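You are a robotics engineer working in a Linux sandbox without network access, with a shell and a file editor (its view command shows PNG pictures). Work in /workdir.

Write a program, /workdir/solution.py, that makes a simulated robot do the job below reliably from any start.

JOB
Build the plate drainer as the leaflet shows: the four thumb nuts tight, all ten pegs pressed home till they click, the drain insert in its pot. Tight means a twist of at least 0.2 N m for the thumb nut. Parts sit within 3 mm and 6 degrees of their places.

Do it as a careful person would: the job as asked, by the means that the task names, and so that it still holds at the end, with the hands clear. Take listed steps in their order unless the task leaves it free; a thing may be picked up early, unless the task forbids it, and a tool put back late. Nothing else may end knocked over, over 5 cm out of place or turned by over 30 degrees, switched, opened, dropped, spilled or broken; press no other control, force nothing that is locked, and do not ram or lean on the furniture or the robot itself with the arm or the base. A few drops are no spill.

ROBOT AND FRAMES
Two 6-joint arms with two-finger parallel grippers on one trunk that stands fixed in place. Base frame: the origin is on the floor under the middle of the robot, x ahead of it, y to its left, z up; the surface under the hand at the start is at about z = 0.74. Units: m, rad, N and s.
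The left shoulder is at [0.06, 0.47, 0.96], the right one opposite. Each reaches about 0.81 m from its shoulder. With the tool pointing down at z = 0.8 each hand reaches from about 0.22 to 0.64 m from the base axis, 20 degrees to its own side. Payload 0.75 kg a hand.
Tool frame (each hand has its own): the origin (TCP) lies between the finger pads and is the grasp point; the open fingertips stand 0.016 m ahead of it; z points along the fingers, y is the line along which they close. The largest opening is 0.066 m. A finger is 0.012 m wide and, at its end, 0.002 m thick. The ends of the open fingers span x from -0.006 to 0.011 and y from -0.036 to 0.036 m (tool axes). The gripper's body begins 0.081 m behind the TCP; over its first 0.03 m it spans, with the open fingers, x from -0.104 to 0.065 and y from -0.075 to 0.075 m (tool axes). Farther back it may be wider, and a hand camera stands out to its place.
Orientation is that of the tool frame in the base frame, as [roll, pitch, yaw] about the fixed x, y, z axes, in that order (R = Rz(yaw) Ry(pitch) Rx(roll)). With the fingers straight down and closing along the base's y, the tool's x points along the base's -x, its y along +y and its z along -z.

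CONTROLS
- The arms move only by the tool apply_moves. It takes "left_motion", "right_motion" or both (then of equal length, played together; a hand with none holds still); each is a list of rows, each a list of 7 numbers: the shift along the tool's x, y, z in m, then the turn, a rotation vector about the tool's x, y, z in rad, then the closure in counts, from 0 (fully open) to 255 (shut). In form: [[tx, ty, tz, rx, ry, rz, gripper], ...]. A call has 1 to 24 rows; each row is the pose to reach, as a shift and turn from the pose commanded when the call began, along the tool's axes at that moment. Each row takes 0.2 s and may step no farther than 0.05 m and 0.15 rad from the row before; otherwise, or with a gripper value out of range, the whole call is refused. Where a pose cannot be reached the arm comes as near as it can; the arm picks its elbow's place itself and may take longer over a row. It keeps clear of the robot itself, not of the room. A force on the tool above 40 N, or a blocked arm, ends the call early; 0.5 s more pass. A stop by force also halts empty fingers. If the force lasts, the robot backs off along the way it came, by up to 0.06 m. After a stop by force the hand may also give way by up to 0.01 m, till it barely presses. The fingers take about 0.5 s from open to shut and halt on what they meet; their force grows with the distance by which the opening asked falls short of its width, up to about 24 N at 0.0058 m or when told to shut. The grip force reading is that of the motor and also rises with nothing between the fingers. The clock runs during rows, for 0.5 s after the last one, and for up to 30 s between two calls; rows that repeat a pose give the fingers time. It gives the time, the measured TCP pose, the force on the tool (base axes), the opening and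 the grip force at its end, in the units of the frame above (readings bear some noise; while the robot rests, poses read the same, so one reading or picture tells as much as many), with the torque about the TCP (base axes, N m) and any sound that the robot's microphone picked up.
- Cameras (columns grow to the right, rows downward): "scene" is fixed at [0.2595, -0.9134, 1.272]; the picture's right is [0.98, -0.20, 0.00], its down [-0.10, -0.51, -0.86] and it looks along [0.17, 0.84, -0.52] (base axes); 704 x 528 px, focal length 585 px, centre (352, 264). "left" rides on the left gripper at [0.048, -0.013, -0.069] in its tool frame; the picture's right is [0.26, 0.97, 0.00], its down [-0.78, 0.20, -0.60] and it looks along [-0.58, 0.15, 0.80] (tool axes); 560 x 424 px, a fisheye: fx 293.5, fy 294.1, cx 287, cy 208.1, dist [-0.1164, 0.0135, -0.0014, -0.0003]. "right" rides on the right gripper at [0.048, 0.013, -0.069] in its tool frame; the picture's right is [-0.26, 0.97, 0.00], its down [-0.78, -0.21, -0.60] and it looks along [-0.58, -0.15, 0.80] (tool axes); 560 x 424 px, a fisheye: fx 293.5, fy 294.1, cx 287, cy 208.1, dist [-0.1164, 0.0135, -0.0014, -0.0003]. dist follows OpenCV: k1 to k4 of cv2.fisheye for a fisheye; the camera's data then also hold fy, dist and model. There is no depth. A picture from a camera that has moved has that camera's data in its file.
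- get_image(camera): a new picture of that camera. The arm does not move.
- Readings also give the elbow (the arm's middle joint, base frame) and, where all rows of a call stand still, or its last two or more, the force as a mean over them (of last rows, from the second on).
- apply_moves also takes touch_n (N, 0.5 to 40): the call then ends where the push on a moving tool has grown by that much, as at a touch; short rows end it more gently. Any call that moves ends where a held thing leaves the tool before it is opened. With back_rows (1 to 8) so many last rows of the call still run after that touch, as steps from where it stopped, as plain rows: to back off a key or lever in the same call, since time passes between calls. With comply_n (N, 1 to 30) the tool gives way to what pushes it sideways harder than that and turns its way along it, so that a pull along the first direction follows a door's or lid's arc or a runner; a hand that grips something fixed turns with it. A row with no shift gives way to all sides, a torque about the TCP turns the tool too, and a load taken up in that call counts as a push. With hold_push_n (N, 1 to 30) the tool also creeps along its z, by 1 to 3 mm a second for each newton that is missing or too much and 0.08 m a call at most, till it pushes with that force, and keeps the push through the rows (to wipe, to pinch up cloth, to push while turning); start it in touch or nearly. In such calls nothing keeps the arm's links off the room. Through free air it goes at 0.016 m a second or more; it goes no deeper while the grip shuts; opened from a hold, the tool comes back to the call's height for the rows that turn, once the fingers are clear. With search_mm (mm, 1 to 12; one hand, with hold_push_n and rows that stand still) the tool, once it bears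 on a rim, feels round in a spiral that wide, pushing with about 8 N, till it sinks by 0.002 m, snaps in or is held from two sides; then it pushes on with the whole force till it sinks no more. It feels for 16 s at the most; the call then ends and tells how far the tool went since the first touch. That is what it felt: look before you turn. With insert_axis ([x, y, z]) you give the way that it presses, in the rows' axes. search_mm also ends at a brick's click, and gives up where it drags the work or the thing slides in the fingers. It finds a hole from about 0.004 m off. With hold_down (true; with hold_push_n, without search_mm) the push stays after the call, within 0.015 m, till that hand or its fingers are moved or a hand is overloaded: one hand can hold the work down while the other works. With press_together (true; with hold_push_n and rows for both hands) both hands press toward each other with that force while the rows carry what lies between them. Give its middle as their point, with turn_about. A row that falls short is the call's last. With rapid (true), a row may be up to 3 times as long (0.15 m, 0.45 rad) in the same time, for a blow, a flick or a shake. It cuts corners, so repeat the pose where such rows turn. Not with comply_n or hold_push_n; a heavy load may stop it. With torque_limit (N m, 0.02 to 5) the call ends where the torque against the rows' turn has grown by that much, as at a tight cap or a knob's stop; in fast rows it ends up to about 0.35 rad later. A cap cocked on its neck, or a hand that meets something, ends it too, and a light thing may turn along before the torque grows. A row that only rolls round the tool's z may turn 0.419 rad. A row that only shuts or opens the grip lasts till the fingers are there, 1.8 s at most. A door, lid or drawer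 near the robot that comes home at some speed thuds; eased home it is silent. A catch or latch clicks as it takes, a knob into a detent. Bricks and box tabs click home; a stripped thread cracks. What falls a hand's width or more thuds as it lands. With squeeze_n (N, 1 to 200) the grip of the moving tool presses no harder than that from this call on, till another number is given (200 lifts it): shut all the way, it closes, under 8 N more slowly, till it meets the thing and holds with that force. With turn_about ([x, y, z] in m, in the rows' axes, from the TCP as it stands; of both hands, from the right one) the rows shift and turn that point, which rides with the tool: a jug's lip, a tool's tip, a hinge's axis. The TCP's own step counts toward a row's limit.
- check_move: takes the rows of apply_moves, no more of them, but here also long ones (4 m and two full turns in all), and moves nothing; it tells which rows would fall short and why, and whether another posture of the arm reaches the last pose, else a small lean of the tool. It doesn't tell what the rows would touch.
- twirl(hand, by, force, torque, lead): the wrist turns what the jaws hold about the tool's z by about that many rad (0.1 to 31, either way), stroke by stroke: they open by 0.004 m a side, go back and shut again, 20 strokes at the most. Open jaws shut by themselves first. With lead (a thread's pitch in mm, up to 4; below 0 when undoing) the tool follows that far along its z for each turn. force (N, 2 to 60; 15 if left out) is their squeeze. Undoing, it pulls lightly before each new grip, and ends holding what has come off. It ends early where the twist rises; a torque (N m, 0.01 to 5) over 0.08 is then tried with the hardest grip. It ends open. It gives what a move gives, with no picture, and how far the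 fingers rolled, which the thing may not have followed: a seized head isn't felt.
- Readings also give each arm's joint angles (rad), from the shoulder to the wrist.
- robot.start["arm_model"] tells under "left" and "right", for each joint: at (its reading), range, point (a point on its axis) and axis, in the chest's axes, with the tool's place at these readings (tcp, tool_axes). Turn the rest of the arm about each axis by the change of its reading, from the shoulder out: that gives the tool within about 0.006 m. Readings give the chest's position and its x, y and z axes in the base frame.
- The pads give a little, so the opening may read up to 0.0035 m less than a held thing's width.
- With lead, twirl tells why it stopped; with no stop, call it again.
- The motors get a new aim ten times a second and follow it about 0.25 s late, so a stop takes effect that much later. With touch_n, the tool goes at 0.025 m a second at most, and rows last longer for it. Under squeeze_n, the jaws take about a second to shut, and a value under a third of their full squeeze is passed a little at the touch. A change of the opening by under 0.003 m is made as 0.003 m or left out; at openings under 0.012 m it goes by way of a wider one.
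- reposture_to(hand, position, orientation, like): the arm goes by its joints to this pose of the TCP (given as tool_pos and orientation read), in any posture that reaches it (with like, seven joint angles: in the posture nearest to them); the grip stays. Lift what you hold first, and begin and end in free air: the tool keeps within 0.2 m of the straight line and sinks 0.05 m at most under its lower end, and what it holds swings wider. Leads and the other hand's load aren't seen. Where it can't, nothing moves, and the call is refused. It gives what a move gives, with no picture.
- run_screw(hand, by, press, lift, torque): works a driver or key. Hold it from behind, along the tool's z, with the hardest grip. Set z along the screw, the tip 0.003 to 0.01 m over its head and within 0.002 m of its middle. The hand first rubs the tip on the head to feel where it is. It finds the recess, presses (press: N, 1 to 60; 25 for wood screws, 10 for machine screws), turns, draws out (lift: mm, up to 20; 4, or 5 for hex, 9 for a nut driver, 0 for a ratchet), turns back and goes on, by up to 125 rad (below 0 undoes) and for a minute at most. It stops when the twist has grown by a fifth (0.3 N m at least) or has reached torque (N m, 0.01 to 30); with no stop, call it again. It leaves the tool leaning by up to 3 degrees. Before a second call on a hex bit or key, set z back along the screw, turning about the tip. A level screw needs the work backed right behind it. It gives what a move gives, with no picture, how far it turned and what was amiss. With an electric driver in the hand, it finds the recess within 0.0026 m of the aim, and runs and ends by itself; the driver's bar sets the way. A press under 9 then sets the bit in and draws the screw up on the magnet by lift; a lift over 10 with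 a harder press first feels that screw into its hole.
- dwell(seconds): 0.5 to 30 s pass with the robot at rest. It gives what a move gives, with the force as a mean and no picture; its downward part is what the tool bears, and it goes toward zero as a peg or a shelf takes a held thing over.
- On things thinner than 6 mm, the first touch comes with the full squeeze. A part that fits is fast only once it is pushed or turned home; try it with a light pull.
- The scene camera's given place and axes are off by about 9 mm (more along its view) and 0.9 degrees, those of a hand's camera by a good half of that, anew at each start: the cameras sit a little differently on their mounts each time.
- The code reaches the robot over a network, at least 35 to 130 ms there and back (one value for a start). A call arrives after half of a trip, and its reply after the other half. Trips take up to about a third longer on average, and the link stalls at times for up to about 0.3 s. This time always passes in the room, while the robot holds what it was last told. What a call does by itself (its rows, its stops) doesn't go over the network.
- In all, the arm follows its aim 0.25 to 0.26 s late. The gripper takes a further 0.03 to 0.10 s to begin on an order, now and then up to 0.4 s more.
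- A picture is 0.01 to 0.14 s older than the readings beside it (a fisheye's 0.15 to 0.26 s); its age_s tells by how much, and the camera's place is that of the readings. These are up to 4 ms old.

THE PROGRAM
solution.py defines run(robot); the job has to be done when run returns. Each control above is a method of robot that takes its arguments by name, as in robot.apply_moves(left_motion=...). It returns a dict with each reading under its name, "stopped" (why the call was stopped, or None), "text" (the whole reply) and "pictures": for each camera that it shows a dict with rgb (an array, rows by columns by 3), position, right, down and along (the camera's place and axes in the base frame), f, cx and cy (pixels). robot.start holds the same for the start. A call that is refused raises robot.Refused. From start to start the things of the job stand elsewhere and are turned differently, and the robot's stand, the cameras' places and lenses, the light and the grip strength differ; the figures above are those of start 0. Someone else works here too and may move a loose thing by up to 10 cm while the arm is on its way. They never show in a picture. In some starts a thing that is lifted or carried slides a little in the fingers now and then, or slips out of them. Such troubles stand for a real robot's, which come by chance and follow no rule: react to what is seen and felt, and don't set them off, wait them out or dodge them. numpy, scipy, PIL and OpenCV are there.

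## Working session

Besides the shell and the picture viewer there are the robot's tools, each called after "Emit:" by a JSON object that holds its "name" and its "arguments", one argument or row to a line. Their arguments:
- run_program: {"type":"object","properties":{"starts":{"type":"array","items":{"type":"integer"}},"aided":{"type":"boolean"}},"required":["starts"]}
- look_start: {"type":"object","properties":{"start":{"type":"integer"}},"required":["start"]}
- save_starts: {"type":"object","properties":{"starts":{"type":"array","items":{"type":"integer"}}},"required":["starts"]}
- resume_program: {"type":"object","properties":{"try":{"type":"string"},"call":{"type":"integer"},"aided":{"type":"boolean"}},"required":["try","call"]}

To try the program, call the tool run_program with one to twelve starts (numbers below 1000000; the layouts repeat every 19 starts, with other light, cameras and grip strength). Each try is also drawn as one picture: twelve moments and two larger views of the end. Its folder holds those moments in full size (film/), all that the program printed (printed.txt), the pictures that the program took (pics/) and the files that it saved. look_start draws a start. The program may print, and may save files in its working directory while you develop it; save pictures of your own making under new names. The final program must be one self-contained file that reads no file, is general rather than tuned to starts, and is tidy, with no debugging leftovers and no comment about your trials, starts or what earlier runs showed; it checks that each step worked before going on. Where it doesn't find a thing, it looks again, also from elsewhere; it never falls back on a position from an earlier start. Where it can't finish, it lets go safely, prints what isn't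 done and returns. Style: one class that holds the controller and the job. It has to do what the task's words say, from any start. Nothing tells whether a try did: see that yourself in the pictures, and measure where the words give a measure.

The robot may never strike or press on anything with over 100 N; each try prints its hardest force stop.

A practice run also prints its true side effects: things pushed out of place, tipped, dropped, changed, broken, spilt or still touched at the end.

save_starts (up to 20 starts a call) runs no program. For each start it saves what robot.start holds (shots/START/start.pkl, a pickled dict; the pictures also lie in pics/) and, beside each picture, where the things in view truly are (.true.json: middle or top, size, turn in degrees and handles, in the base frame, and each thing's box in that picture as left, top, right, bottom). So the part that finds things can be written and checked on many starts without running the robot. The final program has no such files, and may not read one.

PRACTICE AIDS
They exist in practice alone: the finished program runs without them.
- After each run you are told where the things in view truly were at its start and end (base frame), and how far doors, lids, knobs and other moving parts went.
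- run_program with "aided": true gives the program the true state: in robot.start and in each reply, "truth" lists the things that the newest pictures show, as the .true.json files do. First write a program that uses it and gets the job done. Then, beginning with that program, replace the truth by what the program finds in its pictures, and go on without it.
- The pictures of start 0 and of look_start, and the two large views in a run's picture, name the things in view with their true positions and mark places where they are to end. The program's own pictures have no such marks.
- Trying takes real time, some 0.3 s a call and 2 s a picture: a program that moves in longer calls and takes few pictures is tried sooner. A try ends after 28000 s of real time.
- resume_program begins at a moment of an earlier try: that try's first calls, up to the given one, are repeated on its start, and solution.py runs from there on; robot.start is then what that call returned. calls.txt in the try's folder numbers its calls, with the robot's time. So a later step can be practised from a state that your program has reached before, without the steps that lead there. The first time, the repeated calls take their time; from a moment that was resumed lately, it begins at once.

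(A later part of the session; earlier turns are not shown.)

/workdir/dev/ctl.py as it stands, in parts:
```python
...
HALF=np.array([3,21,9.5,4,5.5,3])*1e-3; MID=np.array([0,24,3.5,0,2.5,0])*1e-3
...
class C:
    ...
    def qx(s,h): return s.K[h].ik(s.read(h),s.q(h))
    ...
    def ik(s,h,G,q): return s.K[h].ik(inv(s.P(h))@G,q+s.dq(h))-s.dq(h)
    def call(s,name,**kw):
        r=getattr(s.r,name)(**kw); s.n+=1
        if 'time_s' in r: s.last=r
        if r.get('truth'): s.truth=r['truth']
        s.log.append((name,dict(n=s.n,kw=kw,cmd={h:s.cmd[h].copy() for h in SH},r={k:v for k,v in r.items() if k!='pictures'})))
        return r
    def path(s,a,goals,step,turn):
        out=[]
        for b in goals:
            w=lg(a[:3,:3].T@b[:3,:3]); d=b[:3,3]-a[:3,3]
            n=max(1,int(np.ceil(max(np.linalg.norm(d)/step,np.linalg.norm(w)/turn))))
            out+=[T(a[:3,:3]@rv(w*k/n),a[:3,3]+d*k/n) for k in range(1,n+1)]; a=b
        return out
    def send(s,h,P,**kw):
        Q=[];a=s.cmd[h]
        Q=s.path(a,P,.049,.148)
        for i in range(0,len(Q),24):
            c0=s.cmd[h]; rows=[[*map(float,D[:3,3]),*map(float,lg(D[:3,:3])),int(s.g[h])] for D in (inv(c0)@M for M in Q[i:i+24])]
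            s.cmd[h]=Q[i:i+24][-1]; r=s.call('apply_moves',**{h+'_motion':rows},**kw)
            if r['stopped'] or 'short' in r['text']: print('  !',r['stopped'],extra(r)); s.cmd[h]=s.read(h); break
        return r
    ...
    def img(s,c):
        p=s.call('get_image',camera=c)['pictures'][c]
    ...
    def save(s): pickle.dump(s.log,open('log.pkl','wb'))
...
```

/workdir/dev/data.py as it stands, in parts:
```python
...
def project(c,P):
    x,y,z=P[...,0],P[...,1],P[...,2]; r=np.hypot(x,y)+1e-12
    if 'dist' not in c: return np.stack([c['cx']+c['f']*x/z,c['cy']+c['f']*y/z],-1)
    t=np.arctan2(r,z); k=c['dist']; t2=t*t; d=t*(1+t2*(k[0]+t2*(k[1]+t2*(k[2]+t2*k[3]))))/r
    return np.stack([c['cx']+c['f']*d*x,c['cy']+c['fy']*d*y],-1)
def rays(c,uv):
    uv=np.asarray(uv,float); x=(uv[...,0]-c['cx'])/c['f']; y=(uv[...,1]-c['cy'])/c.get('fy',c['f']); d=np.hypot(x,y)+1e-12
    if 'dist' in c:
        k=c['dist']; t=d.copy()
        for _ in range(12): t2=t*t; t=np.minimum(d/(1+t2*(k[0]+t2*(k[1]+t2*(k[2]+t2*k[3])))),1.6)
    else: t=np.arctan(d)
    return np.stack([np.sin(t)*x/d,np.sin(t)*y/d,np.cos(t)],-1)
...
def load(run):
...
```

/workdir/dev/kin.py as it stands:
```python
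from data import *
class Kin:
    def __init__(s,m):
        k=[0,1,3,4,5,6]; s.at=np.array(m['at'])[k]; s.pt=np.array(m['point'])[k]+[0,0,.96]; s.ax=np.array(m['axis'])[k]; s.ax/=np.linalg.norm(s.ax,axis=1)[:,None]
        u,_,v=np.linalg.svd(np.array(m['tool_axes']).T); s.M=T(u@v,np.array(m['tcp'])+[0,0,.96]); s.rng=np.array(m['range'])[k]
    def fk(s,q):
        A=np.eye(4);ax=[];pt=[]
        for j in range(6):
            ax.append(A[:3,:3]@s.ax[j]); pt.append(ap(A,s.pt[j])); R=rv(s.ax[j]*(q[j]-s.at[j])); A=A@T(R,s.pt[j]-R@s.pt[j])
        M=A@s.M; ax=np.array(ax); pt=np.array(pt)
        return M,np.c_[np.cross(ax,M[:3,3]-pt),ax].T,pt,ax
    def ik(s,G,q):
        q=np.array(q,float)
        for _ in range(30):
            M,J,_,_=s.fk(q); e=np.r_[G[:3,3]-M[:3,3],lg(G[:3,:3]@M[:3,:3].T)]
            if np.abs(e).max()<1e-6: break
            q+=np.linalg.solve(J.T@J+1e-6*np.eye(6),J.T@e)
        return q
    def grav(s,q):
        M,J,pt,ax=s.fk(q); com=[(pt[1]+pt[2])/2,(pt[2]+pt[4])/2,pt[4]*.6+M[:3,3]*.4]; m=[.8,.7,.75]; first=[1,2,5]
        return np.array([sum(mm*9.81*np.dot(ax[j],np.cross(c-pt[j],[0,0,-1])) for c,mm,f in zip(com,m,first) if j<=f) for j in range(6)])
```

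View /workdir/v/s.png

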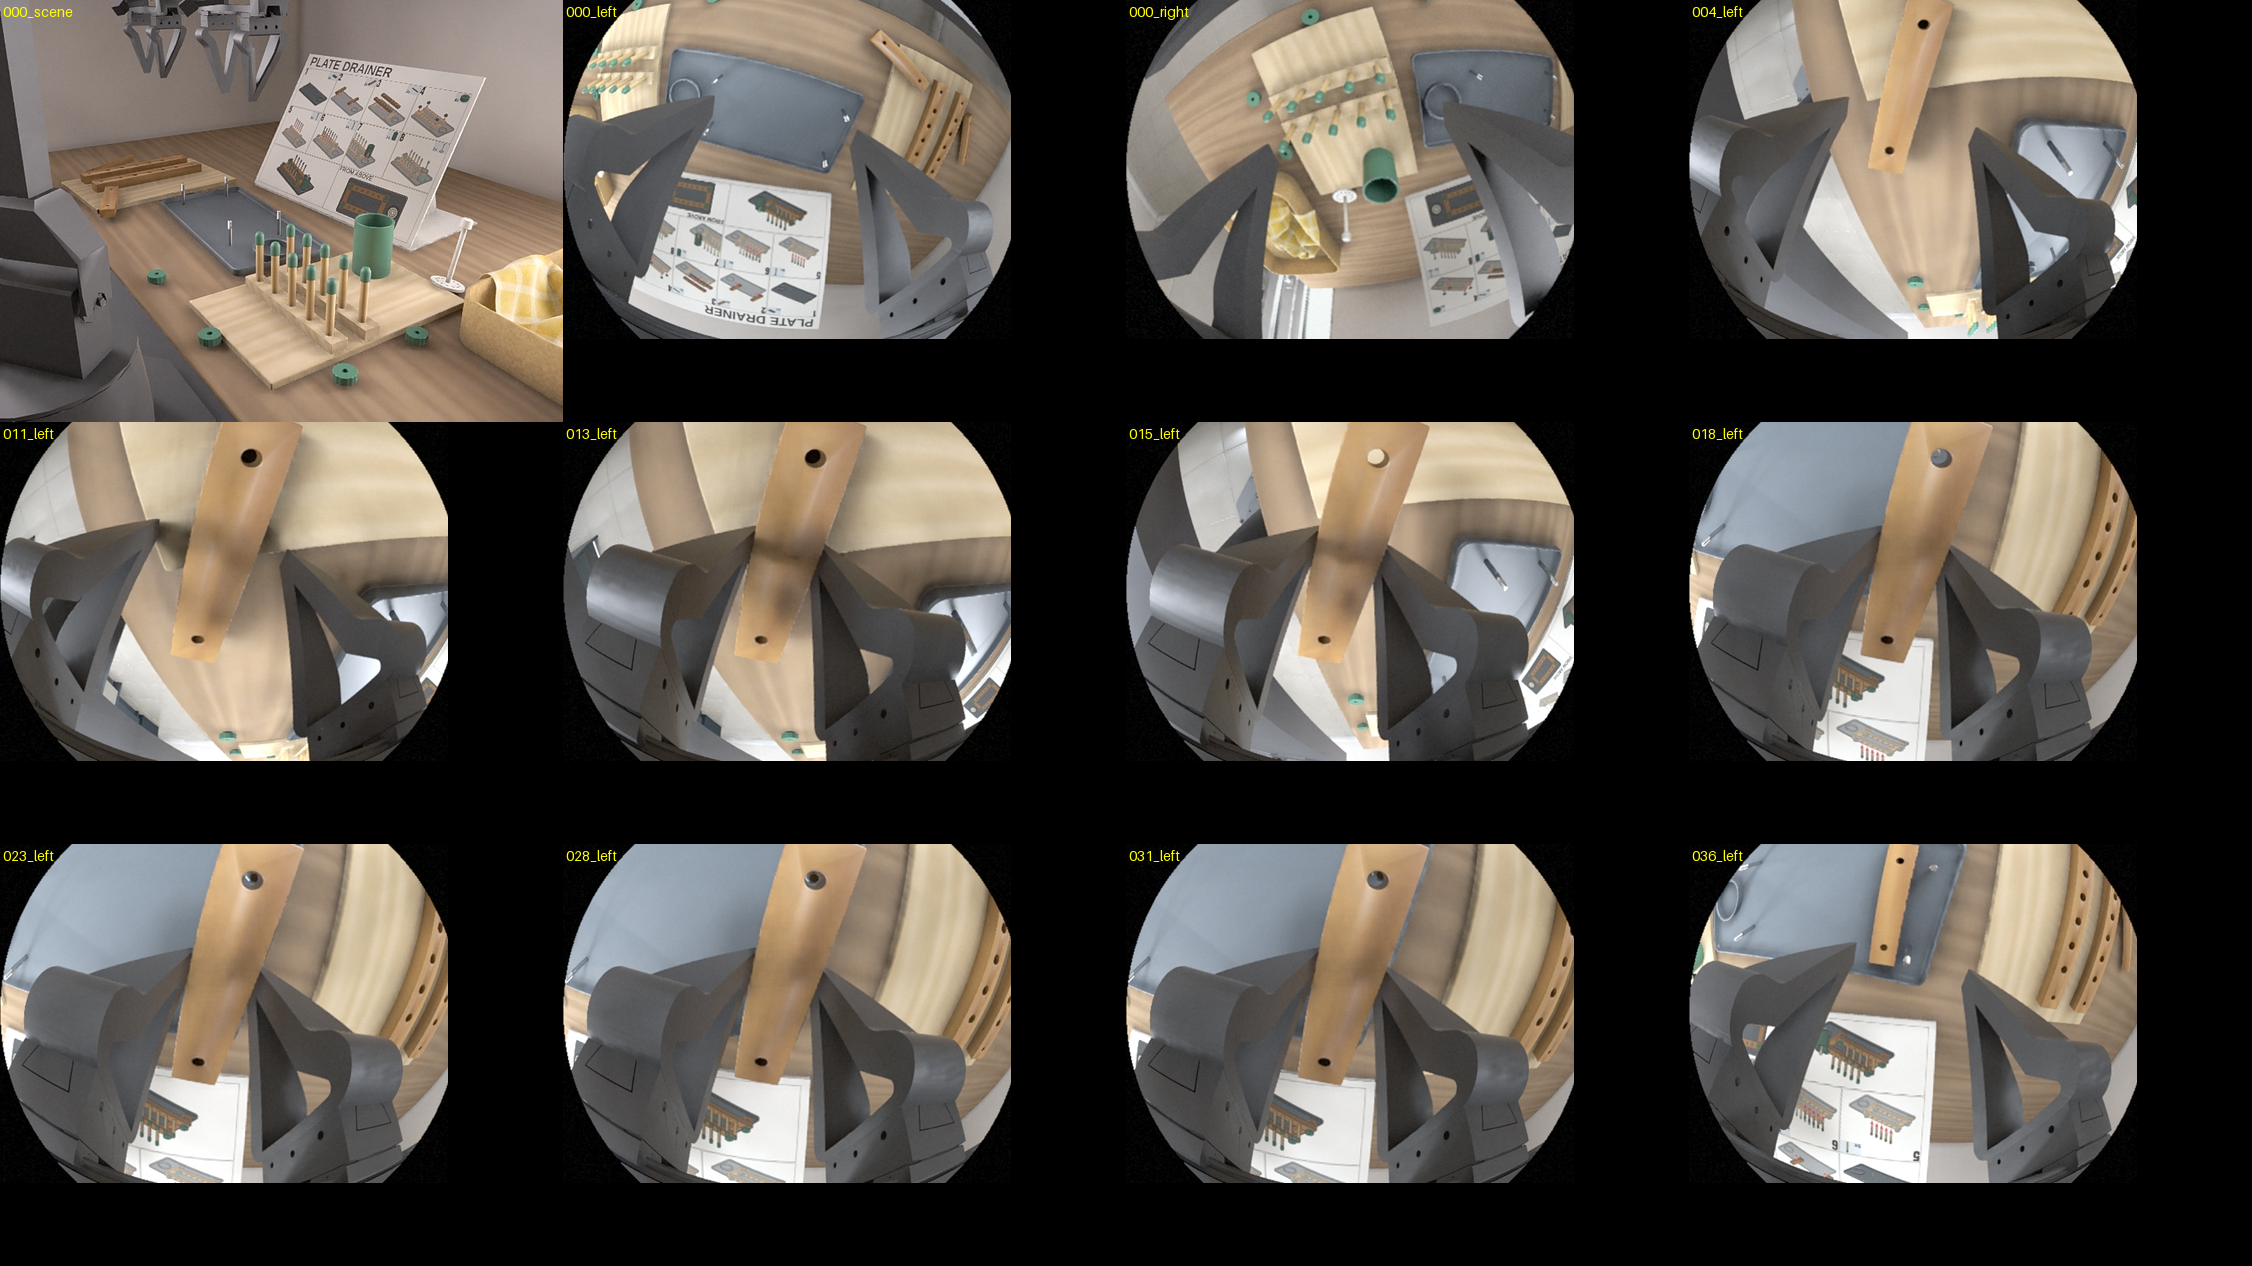

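```bash
cd /workdir/dev; cat > jl.py <<'E'
from ctl import *
run,h=sys.argv[1:3]; a,b=(int(x) for x in sys.argv[3:5])
L=pickle.load(open(f'/workdir/runs/{run}/log.pkl','rb')); st=int(run.split('start')[1])
am=L[0][1].get('arm_model') or pickle.load(open(f'/workdir/runs/004_start{st}/log.pkl','rb'))[0][1]['arm_model']; K=Kin(am[h]); pq=pc=0
np.set_printoptions(precision=1,formatter={'float':lambda x:'%6.1f'%np.clip(x,-999,999)})
for name,e in L[1:]:
    r=e['r']
    if 'time_s' not in r: continue
    q=K.ik(T(Rot.from_euler('xyz',r[h+'_orientation']).as_matrix(),r[h+'_tool_pos']),np.delete(r[h+'_joint angles'],2)); c=K.ik(e['cmd'][h],q)
    if a<=e['n']<=b: print(e['n'],'dc',(c-pc)*1e3,'dq',(q-pq)*1e3,'lag',(q-c)*1e3,r[h+'_wrist_force'])
    pq,pc=q,c
E
python3 jl.py 006_start13 left 2 26; python3 - <<'E'
import pickle
L=pickle.load(open('/workdir/runs/006_start13/log.pkl','rb')); print(L[20][1]['r']['text'])
E
```

```text
2 dc [-152.9 -366.1  999.0  -10.6 -999.0 -999.0] dq [-152.3 -387.1  999.0   -8.1 -999.0 -999.0] lag [   0.4  -20.2   -5.9    2.5    1.3    0.8] [1.4, -1.3, 4.1]
4 dc [   8.4   80.6   11.8    9.1  -65.8    8.6] dq [   7.5   82.5    7.0    4.9  -59.8    9.3] lag [  -0.5  -18.4  -10.7   -1.7    7.3    1.5] [0.1, -0.1, 3.8]
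5 dc [ -11.1   -0.0    4.7  -11.8   -6.0  -12.8] dq [  -6.8    1.4    9.0   -3.1  -11.7  -11.5] lag [   3.8  -17.0   -6.4    7.0    1.6    2.8] [1.0, -2.4, 4.0]
6 dc [   7.7   -0.0  -23.3   -0.7   16.7   10.7] dq [   1.1    2.3  -15.3    1.4   14.8   -2.0] lag [  -2.8  -14.7    1.5    9.2   -0.4   -9.9] [-5.6, 7.2, 1.2]
7 dc [   0.6  -44.3   30.1   -2.1  -20.0    6.7] dq [   1.5   -7.7   17.7   -1.9  -12.7    5.0] lag [  -1.9   21.9  -10.8    9.3    6.9  -11.5] [7.1, -6.5, -4.2]
8 dc [  -7.1  109.1  -20.9   -0.6  -65.9    2.1] dq [  -3.1   66.2   -1.4   -2.7  -69.7    6.3] lag [   2.1  -21.0    8.7    7.3    3.1   -7.3] [-5.1, 4.5, 6.1]
10 dc [  -0.0    0.0   -0.0    0.0   -0.0   -0.0] dq [  -1.5    1.9   -2.8    1.4    0.4   -0.7] lag [   0.5  -19.1    5.9    8.7    3.6   -8.0] [-5.2, 4.4, 5.9]
12 dc [   8.5 -212.6  -31.6   11.2  216.5  -11.2] dq [   4.4 -177.8  -25.3    6.8  202.2   -8.2] lag [  -3.6   15.7   12.2    4.4  -10.7   -5.1] [0.6, -0.7, -6.9]
14 dc [-151.4  539.2 -869.1   -2.1  379.2  999.0] dq [-147.0  503.8 -877.6    1.2  382.4  999.0] lag [   0.8  -19.7    3.7    7.7   -7.6   -6.1] [2.2, -1.7, 3.3]
16 dc [   7.4   33.8    9.8  -11.3  -46.3  -11.0] dq [   5.4   38.0    3.4   -9.1  -37.7   -3.4] lag [  -1.2  -15.5   -2.7    9.9    1.1    1.5] [2.3, -1.2, 3.2]
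17 dc [ -10.0  -43.4    6.4   13.8   -8.6   -1.6] dq [  -6.8    1.0    5.2   10.7   -6.1   -2.6] lag [   2.0   28.9   -3.9    6.8    3.6    0.5] [9.9, -7.4, -3.3]
18 dc [   8.8   -2.5    1.2  -12.9   -2.5    7.0] dq [   2.7   -1.2    6.5   -6.8  -10.6    0.2] lag [  -4.1   30.2    1.4   12.8   -4.5   -6.2] [9.8, -7.8, -3.1]
19 dc [   0.1   -1.3  -24.3   10.0   19.1    0.7] dq [   2.0   -1.4  -15.2    7.3   19.1    1.3] lag [  -2.1   30.1   10.5   10.2   -4.5   -5.5] [0.0, -0.4, -6.0]
21 dc [  -0.2   -1.0   31.7  -13.4  -23.6    1.1] dq [   1.0   -2.3   11.2  -14.7  -12.4    6.4] lag [  -0.9   28.8   -9.9    8.9    6.7   -0.2] [11.0, -8.7, -3.3]
22 dc [  -7.3   43.3    1.4   17.3   -0.2  -11.3] dq [  -2.8    0.3    7.6   15.1   -7.2  -10.3] lag [   3.6  -14.2   -3.8    6.7   -0.3    0.8] [2.6, -1.6, 2.6]
23 dc [   7.5    1.0  -25.1  -13.8   18.0   11.0] dq [   2.9    2.0   -8.4   -9.0   10.1    6.1] lag [  -1.0  -13.2   13.0   11.5   -8.2   -4.0] [-9.7, 8.3, -0.6]
25 dc [  -7.4    8.2   25.0   11.2  -27.1   -7.2] dq [  -2.9    8.5    0.4    5.6  -10.3    0.1] lag [   3.6  -12.9  -11.6    5.9    8.7    3.2] [1.5, -1.1, 4.2]
26 dc [   6.0    9.4    3.3   -8.0  -12.7    0.0] dq [   0.2   -0.1    0.9   -1.1   -8.8   -5.3] lag [  -2.2  -22.4  -14.0   12.9   12.6   -2.0] [1.4, -0.6, 12.8]
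taken
```

```bash
cd /workdir; cat >> dev/ctl.py <<'E'
def repost(s,h,G):
    M=s.K[h].fk(s.ik(h,G,s.qx(h))-MID)[0]
    r=s.call('reposture_to',hand=h,position=[float(x) for x in M[:3,3]],orientation=[float(x) for x in Rot.from_matrix(M[:3,:3]).as_euler('xyz')]); s.cmd[h]=M; s.log[-1][1]['cmd'][h]=M; s.bias[h]*=0; return r
C.repost=repost
E
cat > solution.py <<'E'
import sys; sys.path.insert(0,'/workdir/dev')
from ctl import *
def run(robot):
    b=C(robot,13); rng=np.random.default_rng(0)
    G={'left':T(ori(-.3),[.45,.14,.86]),'right':T(ori(0),[.40,-.16,.88])}
    b.repost('right',G['right']); b.repost('left',G['left'])
    q0={h:b.ik(h,G[h],b.qx(h)) for h in SH}; sg=np.array([1,1,-1,1,-1,1]); out=[]
    def go(Q):
        a={}
        for h in SH:
            P=[b.K[h].fk(q0[h]+q)[0] for q in Q]; c=inv(b.cmd[h]); a[h+'_motion']=[[*map(float,D[:3,3]),*map(float,lg(D[:3,:3])),0] for D in (c@M for M in P)]; b.cmd[h]=P[-1]
        b.call('apply_moves',**a); return np.array([b.qx(h)-q0[h]-Q[-1] for h in SH])
    for amp in (.01,.02,.035):
        for prof in ([1,1,0,0],[1,1,.5,0,0],[1,1,.4,.1,0,0],[1,1,.8,.6,.4,.2,0,0]):
            L=[]
            for i in range(8):
                t=rng.normal(size=6)*.003; A=sg*(amp+2*HALF)
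                L.append(go([t-A*.5]+[t-A*p for p in prof]))
            L=np.array(L)*1e3; out.append(L); print(amp,len(prof),'mean',L.mean(0).round(1).ravel(),'sd',L.std(0).round(1).ravel())
    b.save()
E
```

```text
(no output)
```

Emit:
{"name": "run_program", "arguments": {
  "starts": [13,32],
  "aided": true
}}

```text
start 13: the program ran to its end; ended at 187 s after 98 calls; force stops 0; side effects: none; picture: runs/007_start13/film.png
truly, at the start (base frame, m): drainer base middle [0.463, -0.013, 0.764], turned -94.0 degrees; short bearer middle [0.306, 0.195, 0.758], turned 68.0 degrees; peg rail middle [0.425, 0.297, 0.759], turned 4.0 degrees; short bearer middle [0.386, 0.434, 0.753], turned -151.0 degrees; peg rail middle [0.42, 0.362, 0.759], turned 4.0 degrees; cutlery pot middle [0.54, -0.271, 0.79], turned 106.0 degrees; drain insert middle [0.618, -0.358, 0.794], turned -56.0 degrees; thumb nut middle [0.355, -0.434, 0.747], turned -122.0 degrees; thumb nut middle [0.266, -0.293, 0.747], turned 28.0 degrees; thumb nut middle [0.271, -0.118, 0.747], turned 19.0 degrees; thumb nut middle [0.474, -0.425, 0.747], turned 155.0 degrees; plate peg middle [0.375, -0.229, 0.792], turned -90.0 degrees; plate peg middle [0.375, -0.267, 0.792], turned -90.0 degrees; plate peg middle [0.375, -0.305, 0.792], turned -90.0 degrees; plate peg middle [0.375, -0.343, 0.792], turned -90.0 degrees; plate peg middle [0.375, -0.381, 0.792], turned -90.0 degrees
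truly, at the end (base frame, m): drainer base middle [0.463, -0.013, 0.764], turned -94.0 degrees; short bearer middle [0.306, 0.195, 0.758], turned 68.0 degrees; peg rail middle [0.425, 0.297, 0.759], turned 4.0 degrees; short bearer middle [0.386, 0.434, 0.753], turned -151.0 degrees; peg rail middle [0.42, 0.362, 0.759], turned 4.0 degrees; cutlery pot middle [0.54, -0.271, 0.79], turned 106.0 degrees; drain insert middle [0.618, -0.358, 0.794], turned -56.0 degrees; thumb nut middle [0.355, -0.434, 0.747], turned -122.0 degrees; thumb nut middle [0.266, -0.293, 0.747], turned 28.0 degrees; thumb nut middle [0.271, -0.118, 0.747], turned 19.0 degrees; thumb nut middle [0.474, -0.425, 0.747], turned 155.0 degrees; plate peg middle [0.375, -0.229, 0.792], turned -90.0 degrees; plate peg middle [0.375, -0.267, 0.792], turned -90.0 degrees; plate peg middle [0.375, -0.305, 0.792], turned -90.0 degrees; plate peg middle [0.375, -0.343, 0.792], turned -90.0 degrees; plate peg middle [0.375, -0.381, 0.792], turned -90.0 degrees
0.01 4 mean [-3.   3.  16.2 -1.8  1.7 -4.2 -1.8  3.7 16.3 -4.3  1.7  0.2] sd [1.  3.  4.8 0.8 4.2 2.7 1.5 1.8 3.  2.  2.9 3.9]
0.01 5 mean [-2.1  2.9 15.3 -2.5  2.9 -3.5 -1.4  3.7 15.7 -3.8  1.1  0.9] sd [0.9 1.2 2.  1.8 2.  2.5 1.  1.4 3.2 2.4 2.2 2. ]
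0.01 6 mean [-1.6  4.8 11.7 -3.4  6.3 -3.2 -2.   4.2 14.1 -4.5  3.6 -0.7] sd [1.6 1.3 2.6 2.6 2.2 2.  1.  1.2 1.4 1.5 2.1 2.9]
0.01 8 mean [-1.4  5.4 11.3 -5.6  5.5 -2.8 -1.9  6.1 12.6 -4.1  3.1 -1.3] sd [1.3 1.5 2.8 2.7 1.4 1.9 0.6 1.6 2.  1.1 2.9 2.8]
0.02 4 mean [-1.5  4.8 11.5 -4.   5.3 -1.7 -1.5  4.  15.8 -3.7  3.7 -2. ] sd [0.8 2.8 5.1 1.7 3.5 2.2 1.7 1.8 2.9 1.8 2.6 4. ]
0.02 5 mean [-2.1  4.8 12.  -3.   5.2 -2.3 -2.6  5.4 13.9 -2.6  4.  -2.2] sd [1.2 2.3 4.  2.7 3.4 2.2 1.1 1.2 2.  2.1 2.2 2.3]
0.02 6 mean [-2.6  6.8  7.4 -2.1  9.  -4.7 -2.5  5.  14.2 -3.   4.1 -1.6] sd [0.5 1.5 2.5 1.2 2.5 1.7 1.1 1.  2.4 1.7 3.1 2.1]
0.02 8 mean [-1.9  5.2 10.6 -4.3  7.  -3.6 -1.4  4.7 15.5 -4.2  1.2 -0.1] sd [0.9 0.9 1.5 3.1 1.7 1.7 1.5 1.4 2.1 3.4 2.4 2.6]
0.035 4 mean [-1.7  7.3  7.3 -3.9  8.3 -3.3 -1.4  3.  16.9 -2.4  2.9 -1.8] sd [1.  2.8 5.1 1.9 3.6 3.  0.9 2.2 3.7 2.1 3.4 2.2]
0.035 5 mean [-1.6  5.1 11.7 -4.2  7.2 -5.  -2.4  4.2 15.4 -2.2  3.2 -3.2] sd [1.5 1.8 3.  1.8 2.5 1.8 1.2 2.  4.1 1.9 4.8 4. ]
0.035 6 mean [-2.9  6.8  7.4 -2.3  8.2 -4.8 -1.3  4.4 14.4 -4.   4.2 -0.1] sd [1.3 1.5 2.9 2.4 3.7 1.7 0.7 2.3 3.7 1.3 3.3 2.3]
0.035 8 mean [-2.8  5.9  9.5 -4.2  8.6 -4.9 -2.6  3.3 16.4 -3.1  2.6 -2.2] sd [0.9 1.4 3.  2.1 2.6 2.8 0.9 2.5 4.4 1.3 4.8 3.8]

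start 32: the program ran to its end; ended at 192 s after 98 calls; force stops 0; side effects: none; picture: runs/007_start32/film.png
truly, at the start (base frame, m): drainer base middle [0.463, -0.013, 0.764], turned -94.0 degrees; short bearer middle [0.306, 0.195, 0.758], turned 68.0 degrees; peg rail middle [0.425, 0.297, 0.759], turned 4.0 degrees; short bearer middle [0.386, 0.434, 0.753], turned -151.0 degrees; peg rail middle [0.42, 0.362, 0.759], turned 4.0 degrees; cutlery pot middle [0.54, -0.271, 0.79], turned 106.0 degrees; drain insert middle [0.618, -0.358, 0.794], turned -56.0 degrees; thumb nut middle [0.355, -0.434, 0.747], turned -122.0 degrees; thumb nut middle [0.266, -0.293, 0.747], turned 28.0 degrees; thumb nut middle [0.271, -0.118, 0.747], turned 19.0 degrees; thumb nut middle [0.474, -0.425, 0.747], turned 155.0 degrees; plate peg middle [0.375, -0.229, 0.792], turned -90.0 degrees; plate peg middle [0.375, -0.267, 0.792], turned -90.0 degrees; plate peg middle [0.375, -0.305, 0.792], turned -90.0 degrees; plate peg middle [0.375, -0.343, 0.792], turned -90.0 degrees; plate peg middle [0.375, -0.381, 0.792], turned -90.0 degrees
truly, at the end (base frame, m): drainer base middle [0.463, -0.013, 0.764], turned -94.0 degrees; short bearer middle [0.306, 0.195, 0.758], turned 68.0 degrees; peg rail middle [0.425, 0.297, 0.759], turned 4.0 degrees; short bearer middle [0.386, 0.434, 0.753], turned -151.0 degrees; peg rail middle [0.42, 0.362, 0.759], turned 4.0 degrees; cutlery pot middle [0.54, -0.271, 0.79], turned 106.0 degrees; drain insert middle [0.618, -0.358, 0.794], turned -56.0 degrees; thumb nut middle [0.355, -0.434, 0.747], turned -122.0 degrees; thumb nut middle [0.266, -0.293, 0.747], turned 28.0 degrees; thumb nut middle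 [0.271, -0.118, 0.747], turned 19.0 degrees; thumb nut middle [0.474, -0.425, 0.747], turned 155.0 degrees; plate peg middle [0.375, -0.229, 0.792], turned -90.0 degrees; plate peg middle [0.375, -0.267, 0.792], turned -90.0 degrees; plate peg middle [0.375, -0.305, 0.792], turned -90.0 degrees; plate peg middle [0.375, -0.343, 0.792], turned -90.0 degrees; plate peg middle [0.375, -0.381, 0.792], turned -90.0 degrees
0.01 4 mean [-1.3  3.4 13.6 -3.7  4.9 -3.  -1.3  4.8 14.6 -3.6  2.3 -1. ] sd [1.7 2.8 4.2 2.2 3.3 2.4 1.3 2.4 4.  1.1 3.5 3.5]
0.01 5 mean [-2.3  3.3 13.1 -2.9  5.3 -4.2 -1.6  4.2 15.4 -3.6  2.1  0. ] sd [1.4 1.9 2.6 1.9 2.9 1.5 1.3 2.2 3.9 1.1 2.9 2.7]
0.01 6 mean [-1.7  4.8 11.6 -3.5  6.1 -4.3 -2.5  3.1 15.8 -3.8  2.9 -1.5] sd [0.9 2.9 5.6 1.5 3.5 2.9 0.5 2.  3.  1.3 3.  2.5]
0.01 8 mean [-1.7  5.3 10.9 -4.   5.6 -2.8 -2.5  3.9 15.3 -3.3  1.6 -1.6] sd [1.  3.1 4.5 2.4 3.3 3.5 0.6 1.5 3.5 1.8 2.4 4. ]
0.02 4 mean [-1.1  2.4 14.4 -3.5  6.  -0.7 -2.7  3.8 14.  -2.5  6.3 -3.4] sd [2.2 1.9 1.2 1.9 3.  2.9 0.7 2.6 6.9 1.4 5.5 2.8]
0.02 5 mean [-2.1  5.  10.9 -4.3  6.8 -2.5 -2.9  6.3 12.9 -2.8  5.4 -2.4] sd [1.4 2.3 3.7 1.7 2.7 1.8 1.6 2.4 3.6 2.3 3.3 2.5]
0.02 6 mean [-2.9  4.8 10.3 -3.   7.3 -4.1 -2.4  4.6 13.4 -2.5  4.1 -1.2] sd [0.7 2.2 3.8 2.  1.8 2.7 1.2 2.  2.8 1.6 3.1 2.8]
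0.02 8 mean [-1.2  6.4  9.5 -6.   7.  -3.8 -1.6  5.7 13.4 -3.8  1.6 -0.2] sd [1.  2.  3.2 1.5 3.  3.2 0.5 2.5 3.4 1.7 2.4 2. ]
0.035 4 mean [-1.3  3.3 11.8 -2.8  8.1 -3.1 -2.2  2.7 19.2 -2.   0.1 -4.1] sd [2.5 4.8 6.8 2.3 5.1 2.5 1.6 3.8 5.4 2.3 3.4 3. ]
0.035 5 mean [-1.   4.3  9.7 -5.5  9.6 -2.9 -2.2  6.9 13.7 -1.2  2.3 -3.3] sd [1.4 2.2 3.2 1.9 3.2 1.1 1.1 2.9 4.4 2.  4.8 3.1]
0.035 6 mean [-1.2  5.9  9.4 -5.5  8.3 -3.2 -2.1  6.2 12.2 -2.4  4.9 -1.5] sd [1.7 2.  3.9 2.1 2.3 1.9 2.1 1.9 3.  1.8 3.1 2.3]
0.035 8 mean [-2.6  6.3  9.6 -3.8  7.5 -3.9 -1.7  5.3 13.8 -3.2  4.7 -3. ] sd [1.4 1.8 2.7 2.3 1.7 2.8 0.9 2.2 2.9 1.3 2.6 2.4]
```

```bash
cd /workdir/dev; python3 - <<'E'
from ctl import *
for run in ('007_start13','007_start32'):
  L=pickle.load(open(f'/workdir/runs/{run}/log.pkl','rb'))
  for h in SH:
    K=Kin(L[0][1]['arm_model'][h]); A=[];B=[];D=[];E=[]
    for name,e in L[3:]:
        r=e['r']; M=T(Rot.from_euler('xyz',r[h+'_orientation']).as_matrix(),r[h+'_tool_pos']); qr=np.delete(r[h+'_joint angles'],2); F=K.fk(qr)[0]; c=e['cmd'][h]; qc=K.ik(c,qr)
        d=lambda a,b:np.r_[a[:3,3]-b[:3,3],lg(a[:3,:3]@b[:3,:3].T)]*1e3
        A.append(d(M,c));B.append(d(F,c));D.append(d(M,F));E.append((qr-qc)*1e3)
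    print(run,h,'pose-cmd',np.std(A,0),'fk-cmd',np.std(B,0),'pose-fk',np.std(D,0),'\n  q-qc',np.std(E,0),np.mean(E,0)); 
  print(np.corrcoef(np.array(E).T)); print(np.array(B)[:24].T.round(1))
print(L[20][1]['r']['text'])
E
```

```text
007_start13 left pose-cmd [0.48 0.54 0.39 2.2  2.05 2.16] fk-cmd [0.58 0.59 0.53 2.27 2.19 2.39] pose-fk [0.29 0.34 0.35 1.06 1.12 1.  ] 
  q-qc [1.37 2.37 4.37 2.39 3.66 2.4 ] [-2.13  5.16 11.04 -3.33  6.11 -3.77]
007_start13 right pose-cmd [0.49 0.5  0.39 1.89 2.33 2.4 ] fk-cmd [0.54 0.55 0.5  1.87 2.23 2.35] pose-fk [0.25 0.27 0.34 1.05 0.99 0.97] 
  q-qc [1.31 1.85 3.32 1.99 3.26 3.08] [-1.72  4.35 15.02 -3.55  3.06 -1.42]
[[ 1.    0.01  0.02 -0.56 -0.11  0.63]
 [ 0.01  1.   -0.84  0.05  0.63 -0.02]
 [ 0.02 -0.84  1.   -0.06 -0.8   0.06]
 [-0.56  0.05 -0.06  1.    0.14 -0.5 ]
 [-0.11  0.63 -0.8   0.14  1.   -0.18]
 [ 0.63 -0.02  0.06 -0.5  -0.18  1.  ]]
[[ -2.7  -2.9  -3.6  -3.5  -3.1  -3.8  -3.   -3.   -2.8  -3.6  -3.2  -3.1  -2.8  -4.4  -3.4  -2.9  -3.7  -2.7  -2.9  -2.9  -2.8  -3.6  -3.2  -2.8]
 [ -4.9  -6.   -5.3  -4.6  -4.9  -5.1  -4.8  -4.7  -4.5  -4.6  -5.1  -5.6  -4.1  -5.5  -4.4  -4.2  -4.7  -5.6  -5.4  -4.7  -4.8  -4.2  -5.7  -4.9]
 [ -6.   -5.3  -6.5  -6.4  -6.5  -6.5  -5.6  -6.   -4.8  -6.2  -6.2  -6.   -5.9  -6.4  -5.6  -5.7  -6.6  -6.3  -6.1  -5.9  -5.1  -5.6  -6.   -4.9]
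 [-15.5 -17.6 -15.9 -18.2 -18.6 -18.8 -17.6 -17.8 -14.3 -15.5 -17.3 -19.1 -17.  -14.5 -13.5 -15.8 -16.7 -19.9 -20.  -15.1 -16.9 -17.4 -19.3 -13.5]
 [ 16.8  12.4  11.2  14.6   9.1  13.2  13.4  14.   11.1  11.6  14.3  13.5  11.9  13.1  16.7  10.9  17.4  15.1  12.5  11.   12.3  11.2  14.5  13.4]
 [  0.2   4.7  -1.8   2.9  -2.4  -1.3  -1.3  -0.1  -0.7  -0.2  -2.7  -2.1   2.2  -1.3  -0.2   0.2  -2.9   3.8   4.7   1.4   2.6  -0.2   0.8  -2.9]]
007_start32 left pose-cmd [0.79 0.66 0.63 2.14 2.13 2.47] fk-cmd [0.78 0.75 0.69 2.16 1.97 2.57] pose-fk [0.25 0.28 0.35 0.83 1.03 0.86] 
  q-qc [1.66 2.89 4.45 2.19 3.12 2.63] [-1.71  4.74 11.04 -3.92  6.97 -3.29]
007_start32 right pose-cmd [0.7  0.61 0.62 1.82 2.36 2.43] fk-cmd [0.77 0.65 0.69 1.87 2.61 2.65] pose-fk [0.28 0.23 0.32 0.87 0.96 1.04] 
  q-qc [1.33 2.84 4.61 1.83 4.04 3.05] [-1.9   4.61 14.58 -3.15  3.08 -1.76]
[[ 1.   -0.13  0.08 -0.35 -0.06  0.43]
 [-0.13  1.   -0.86  0.11  0.57  0.03]
 [ 0.08 -0.86  1.   -0.02 -0.78 -0.1 ]
 [-0.35  0.11 -0.02  1.    0.16 -0.41]
 [-0.06  0.57 -0.78  0.16  1.   -0.06]
 [ 0.43  0.03 -0.1  -0.41 -0.06  1.  ]]
[[ -3.5  -4.2  -2.8  -3.   -2.2  -3.2  -3.2  -3.6  -2.6  -3.   -4.1  -2.9  -3.   -3.9  -3.9  -3.1  -3.7  -2.8  -3.   -2.1  -3.   -3.8  -3.1  -3.9]
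 [ -5.6  -4.9  -5.1  -4.1  -4.9  -4.   -3.7  -4.9  -5.   -5.3  -5.6  -4.4  -3.8  -3.8  -4.8  -5.1  -5.2  -5.6  -5.5  -5.6  -5.   -5.7  -5.7  -4.6]
 [ -6.2  -6.1  -6.3  -6.3  -5.5  -5.9  -5.   -7.6  -6.5  -6.   -6.2  -5.9  -5.3  -5.3  -5.7  -5.9  -6.1  -5.9  -5.5  -5.9  -6.6  -4.9  -5.5  -6.2]
 [-16.9 -17.5 -13.7 -20.2 -18.4 -17.4 -16.2 -16.2 -17.6 -18.  -15.  -16.3 -16.2 -17.9 -16.3 -16.3 -18.7 -18.6 -17.8 -18.4 -17.6 -15.2 -15.3 -16.8]
 [ 11.3  14.8  12.8  16.7  11.6  14.2  11.7  13.7  14.6  14.4  13.3  11.7  13.6   9.8  12.7  14.2  16.7  13.4  16.8  11.8  12.8  11.5   9.8  17. ]
 [ -0.9   3.8  -3.    2.9  -1.2  -2.1   0.7   6.3  -1.8  -2.1   5.8  -1.6   2.3   0.8  -0.2  -0.6  -2.1  -1.2   3.7   0.2   0.5   0.9   0.7  -0.9]]
time_s: 34.2
left_tool_pos: [0.4474, 0.1487, 0.854]
left_orientation: [3.119, -0.03, 2.852]
left_wrist_force: [-6.8, 6.3, 1.5]
left_ft_torque: [0.2, 0.16, -0.02]
left_grip_width: 0.066
left_grasp_force: 0.2
left_joint angles: [0.695, 0.658, 0.0, 1.278, -0.009, 1.243, 0.407]
left_elbow: [0.2369, 0.3219, 1.1611]
right_tool_pos: [0.3974, -0.166, 0.8768]
right_orientation: [-3.128, -0.019, 3.072]
right_wrist_force: [-6.8, -7.4, -0.4]
right_ft_torque: [-0.19, 0.14, 0.06]
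right_grip_width: 0.066
right_grasp_force: 0.0
right_joint angles: [0.731, 0.461, 0.0, 1.543, 0.005, 1.162, 0.799]
right_elbow: [0.199, -0.345, 1.2019]
left joints allow a turn about the tool's z of: [3.316, -2.618]
right joints allow a turn about the tool's z of: [2.269, -3.84]
chest position: [0.0002, 0.0, 0.96]
chest axes: [[1.0, 0.0, 0.0], [0.0, 1.0, 0.0], [0.0, 0.0, 1.0]]
```

```bash
cd /workdir; cat > solution.py <<'E'
import sys; sys.path.insert(0,'/workdir/dev')
from ctl import *
def run(robot):
    b=C(robot,13); h='right'; G=T(ori(.6),[.37,-.3,.89])
    b.repost(h,G); q0=b.ik(h,G,b.qx(h)); sg=np.array([1,1,-1,1,-1,1]); A=sg*(.02+2*HALF)
    def go(Q):
        P=[b.K[h].fk(q0+q)[0] for q in Q]; c=inv(b.cmd[h]); b.cmd[h]=P[-1]
        b.call('apply_moves',right_motion=[[*map(float,D[:3,3]),*map(float,lg(D[:3,:3])),0] for D in (c@M for M in P)]); b.img(h)
    for i in range(10): go([-A*p for p in [.5,1,1,.5,0,0]])
    for i in range(6): go([A*0])
    for i in range(12): go([A*0+np.array([1,0,0,0,0,0])*.001*(i+1)])
    for i in range(3): b.call('dwell',seconds=.5); b.img(h)
    b.save()
E
```

```text
(no output)
```

Emit:
{"name": "run_program", "arguments": {
  "starts": [13],
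  "aided": true
}}

```text
start 13: the program ran to its end; ended at 38 s after 63 calls; force stops 0; side effects: none; picture: runs/008_start13/film.png
truly, at the start (base frame, m): drainer base middle [0.463, -0.013, 0.764], turned -94.0 degrees; short bearer middle [0.306, 0.195, 0.758], turned 68.0 degrees; peg rail middle [0.425, 0.297, 0.759], turned 4.0 degrees; short bearer middle [0.386, 0.434, 0.753], turned -151.0 degrees; peg rail middle [0.42, 0.362, 0.759], turned 4.0 degrees; cutlery pot middle [0.54, -0.271, 0.79], turned 106.0 degrees; drain insert middle [0.618, -0.358, 0.794], turned -56.0 degrees; thumb nut middle [0.355, -0.434, 0.747], turned -122.0 degrees; thumb nut middle [0.266, -0.293, 0.747], turned 28.0 degrees; thumb nut middle [0.271, -0.118, 0.747], turned 19.0 degrees; thumb nut middle [0.474, -0.425, 0.747], turned 155.0 degrees; plate peg middle [0.375, -0.229, 0.792], turned -90.0 degrees; plate peg middle [0.375, -0.267, 0.792], turned -90.0 degrees; plate peg middle [0.375, -0.305, 0.792], turned -90.0 degrees; plate peg middle [0.375, -0.343, 0.792], turned -90.0 degrees; plate peg middle [0.375, -0.381, 0.792], turned -90.0 degrees
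truly, at the end (base frame, m): drainer base middle [0.463, -0.013, 0.764], turned -94.0 degrees; short bearer middle [0.306, 0.195, 0.758], turned 68.0 degrees; peg rail middle [0.425, 0.297, 0.759], turned 4.0 degrees; short bearer middle [0.386, 0.434, 0.753], turned -151.0 degrees; peg rail middle [0.42, 0.362, 0.759], turned 4.0 degrees; cutlery pot middle [0.54, -0.271, 0.79], turned 106.0 degrees; drain insert middle [0.618, -0.358, 0.794], turned -56.0 degrees; thumb nut middle [0.355, -0.434, 0.747], turned -122.0 degrees; thumb nut middle [0.266, -0.293, 0.747], turned 28.0 degrees; thumb nut middle [0.271, -0.118, 0.747], turned 19.0 degrees; thumb nut middle [0.474, -0.425, 0.747], turned 155.0 degrees; plate peg middle [0.375, -0.229, 0.792], turned -90.0 degrees; plate peg middle [0.375, -0.267, 0.792], turned -90.0 degrees; plate peg middle [0.375, -0.305, 0.792], turned -90.0 degrees; plate peg middle [0.375, -0.343, 0.792], turned -90.0 degrees; plate peg middle [0.375, -0.381, 0.792], turned -90.0 degrees
```

```bash
cd /workdir/dev; python3 - <<'E'
from ctl import *
st,D=load('008_start13'); g=[cv2.cvtColor(rgb(d),cv2.COLOR_RGB2GRAY) for d in D]
m=np.zeros_like(g[0]); m[10:120,120:440]=1; m[120:330,215:370]=1
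p=cv2.goodFeaturesToTrack(g[0],200,.02,5,mask=m); r=rays(D[0]['c'],p[:,0]); C0=D[0]['C']; w=r@C0[:3,:3].T; P=C0[:3,3]+w*((.77-C0[2,3])/w[:,2])[:,None]
for d,im in zip(D,g):
    q,s,_=cv2.calcOpticalFlowPyrLK(g[0],im,p,None,winSize=(15,15),maxLevel=2); f=(q-p)[:,0]
    pr=project(d['c'],ap(inv(d['C']),P))-p[:,0]; pt=project(d['c'],ap(inv(d['tool']@inv(D[0]['tool'])@C0),P))-p[:,0]
    print(d['id'],'image',np.median(f,0),'cam reading',np.median(pr,0),'tool reading',np.median(pt,0),(d['tool'][:3,3]-D[0]['tool'][:3,3])*1e3)
E
```

```text
3 image [0. 0.] cam reading [0. 0.] tool reading [0. 0.] [0. 0. 0.]
5 image [ 0.34 -0.11] cam reading [-0.43 -0.09] tool reading [-0.46 -0.08] [ 0.1 -0.1 -0.2]
8 image [0.49 0.65] cam reading [-0.04  0.83] tool reading [-0.39  0.1 ] [ 0.4 -0.1 -0.5]
10 image [0.4  0.26] cam reading [0.3  0.43] tool reading [ 0.07 -0.06] [ 0.3 -0.4 -0.2]
12 image [0.55 0.11] cam reading [0.49 0.15] tool reading [ 0.1  -0.47] [ 0.3 -0.4 -0.3]
15 image [ 1.02 -0.31] cam reading [1.   0.05] tool reading [ 0.96 -0.56] [ 0.9 -0.8  0. ]
17 image [ 0.99 -1.18] cam reading [ 0.64 -1.09] tool reading [ 0.45 -1.3 ] [ 1.6 -0.6 -0.3]
19 image [0.23 0.44] cam reading [0.06 0.59] tool reading [-0.12  0.02] [ 0.5 -0.2 -0.7]
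22 image [-0.46  0.59] cam reading [-0.84  0.1 ] tool reading [-1.  -0.2] [ 0.3  0.6 -0.2]
24 image [0.33 0.3 ] cam reading [0.2  0.41] tool reading [ 0.06 -0.3 ] [ 0.1 -0.3  0.1]
26 image [-0.33 -0.63] cam reading [-0.2  -0.39] tool reading [-0.61 -0.85] [0.6 0.1 0. ]
28 image [-0.66 -1.47] cam reading [-0.01 -1.47] tool reading [-0.86 -1.64] [0.9 0.3 0.1]
30 image [-0.9  -1.99] cam reading [-0.28 -2.04] tool reading [-1.06 -1.98] [1.1 0.5 0.2]
33 image [-1.12 -2.53] cam reading [-0.41 -2.54] tool reading [-1.22 -2.74] [1.3 0.6 0.5]
35 image [-1.08 -2.82] cam reading [-0.7  -2.87] tool reading [-1.28 -3.04] [1.5 0.7 0.6]
37 image [-1.48 -3.31] cam reading [-1.07 -2.86] tool reading [-1.45 -3.38] [1.7 0.9 0.7]
39 image [-1.67 -3.67] cam reading [-1.22 -3.11] tool reading [-1.54 -3.54] [1.8 1.  0.7]
41 image [-1.78 -4.04] cam reading [-1.35 -3.38] tool reading [-1.38 -3.93] [2.  0.9 0.8]
43 image [-2.66 -4.22] cam reading [-2.37 -3.3 ] tool reading [-2.95 -3.77] [1.6 2.  0.7]
45 image [-3.56 -4.25] cam reading [-2.5  -3.53] tool reading [-3.18 -3.96] [1.7 2.2 0.7]
48 image [-3.82 -4.53] cam reading [-2.63 -3.74] tool reading [-3.31 -3.99] [1.7 2.3 0.7]
50 image [-4.8  -4.47] cam reading [-3.53 -3.71] tool reading [-3.93 -4.04] [1.6 2.8 0.8]
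52 image [-5.6 -4.4] cam reading [-4.23 -3.63] tool reading [-4.66 -3.85] [1.3 3.3 0.8]
54 image [-6.45 -3.18] cam reading [-5.06 -2.52] tool reading [-5.63 -3.59] [1.3 3.7 0.4]
56 image [-7.03 -2.8 ] cam reading [-5.57 -2.24] tool reading [-6.32 -3.57] [1.1 4.1 0.5]
58 image [-7.3  -3.01] cam reading [-5.81 -2.54] tool reading [-6.42 -3.73] [1.2 4.2 0.5]
61 image [-8.2  -3.11] cam reading [-6.87 -3.14] tool reading [-6.95 -3.33] [0.8 4.5 0.5]
63 image [-8.67 -3.12] cam reading [-7.45 -3.17] tool reading [-7.6  -3.43] [0.7 4.9 0.6]
65 image [-8.88 -3.4 ] cam reading [-7.73 -3.41] tool reading [-7.69 -3.57] [0.8 5.  0.6]
67 image [-9.27 -3.6 ] cam reading [-7.46 -3.14] tool reading [-7.77 -3.78] [0.9 5.1 0.7]
69 image [-9.38 -3.95] cam reading [-7.58 -3.38] tool reading [-7.99 -3.96] [1.  5.3 0.7]
```

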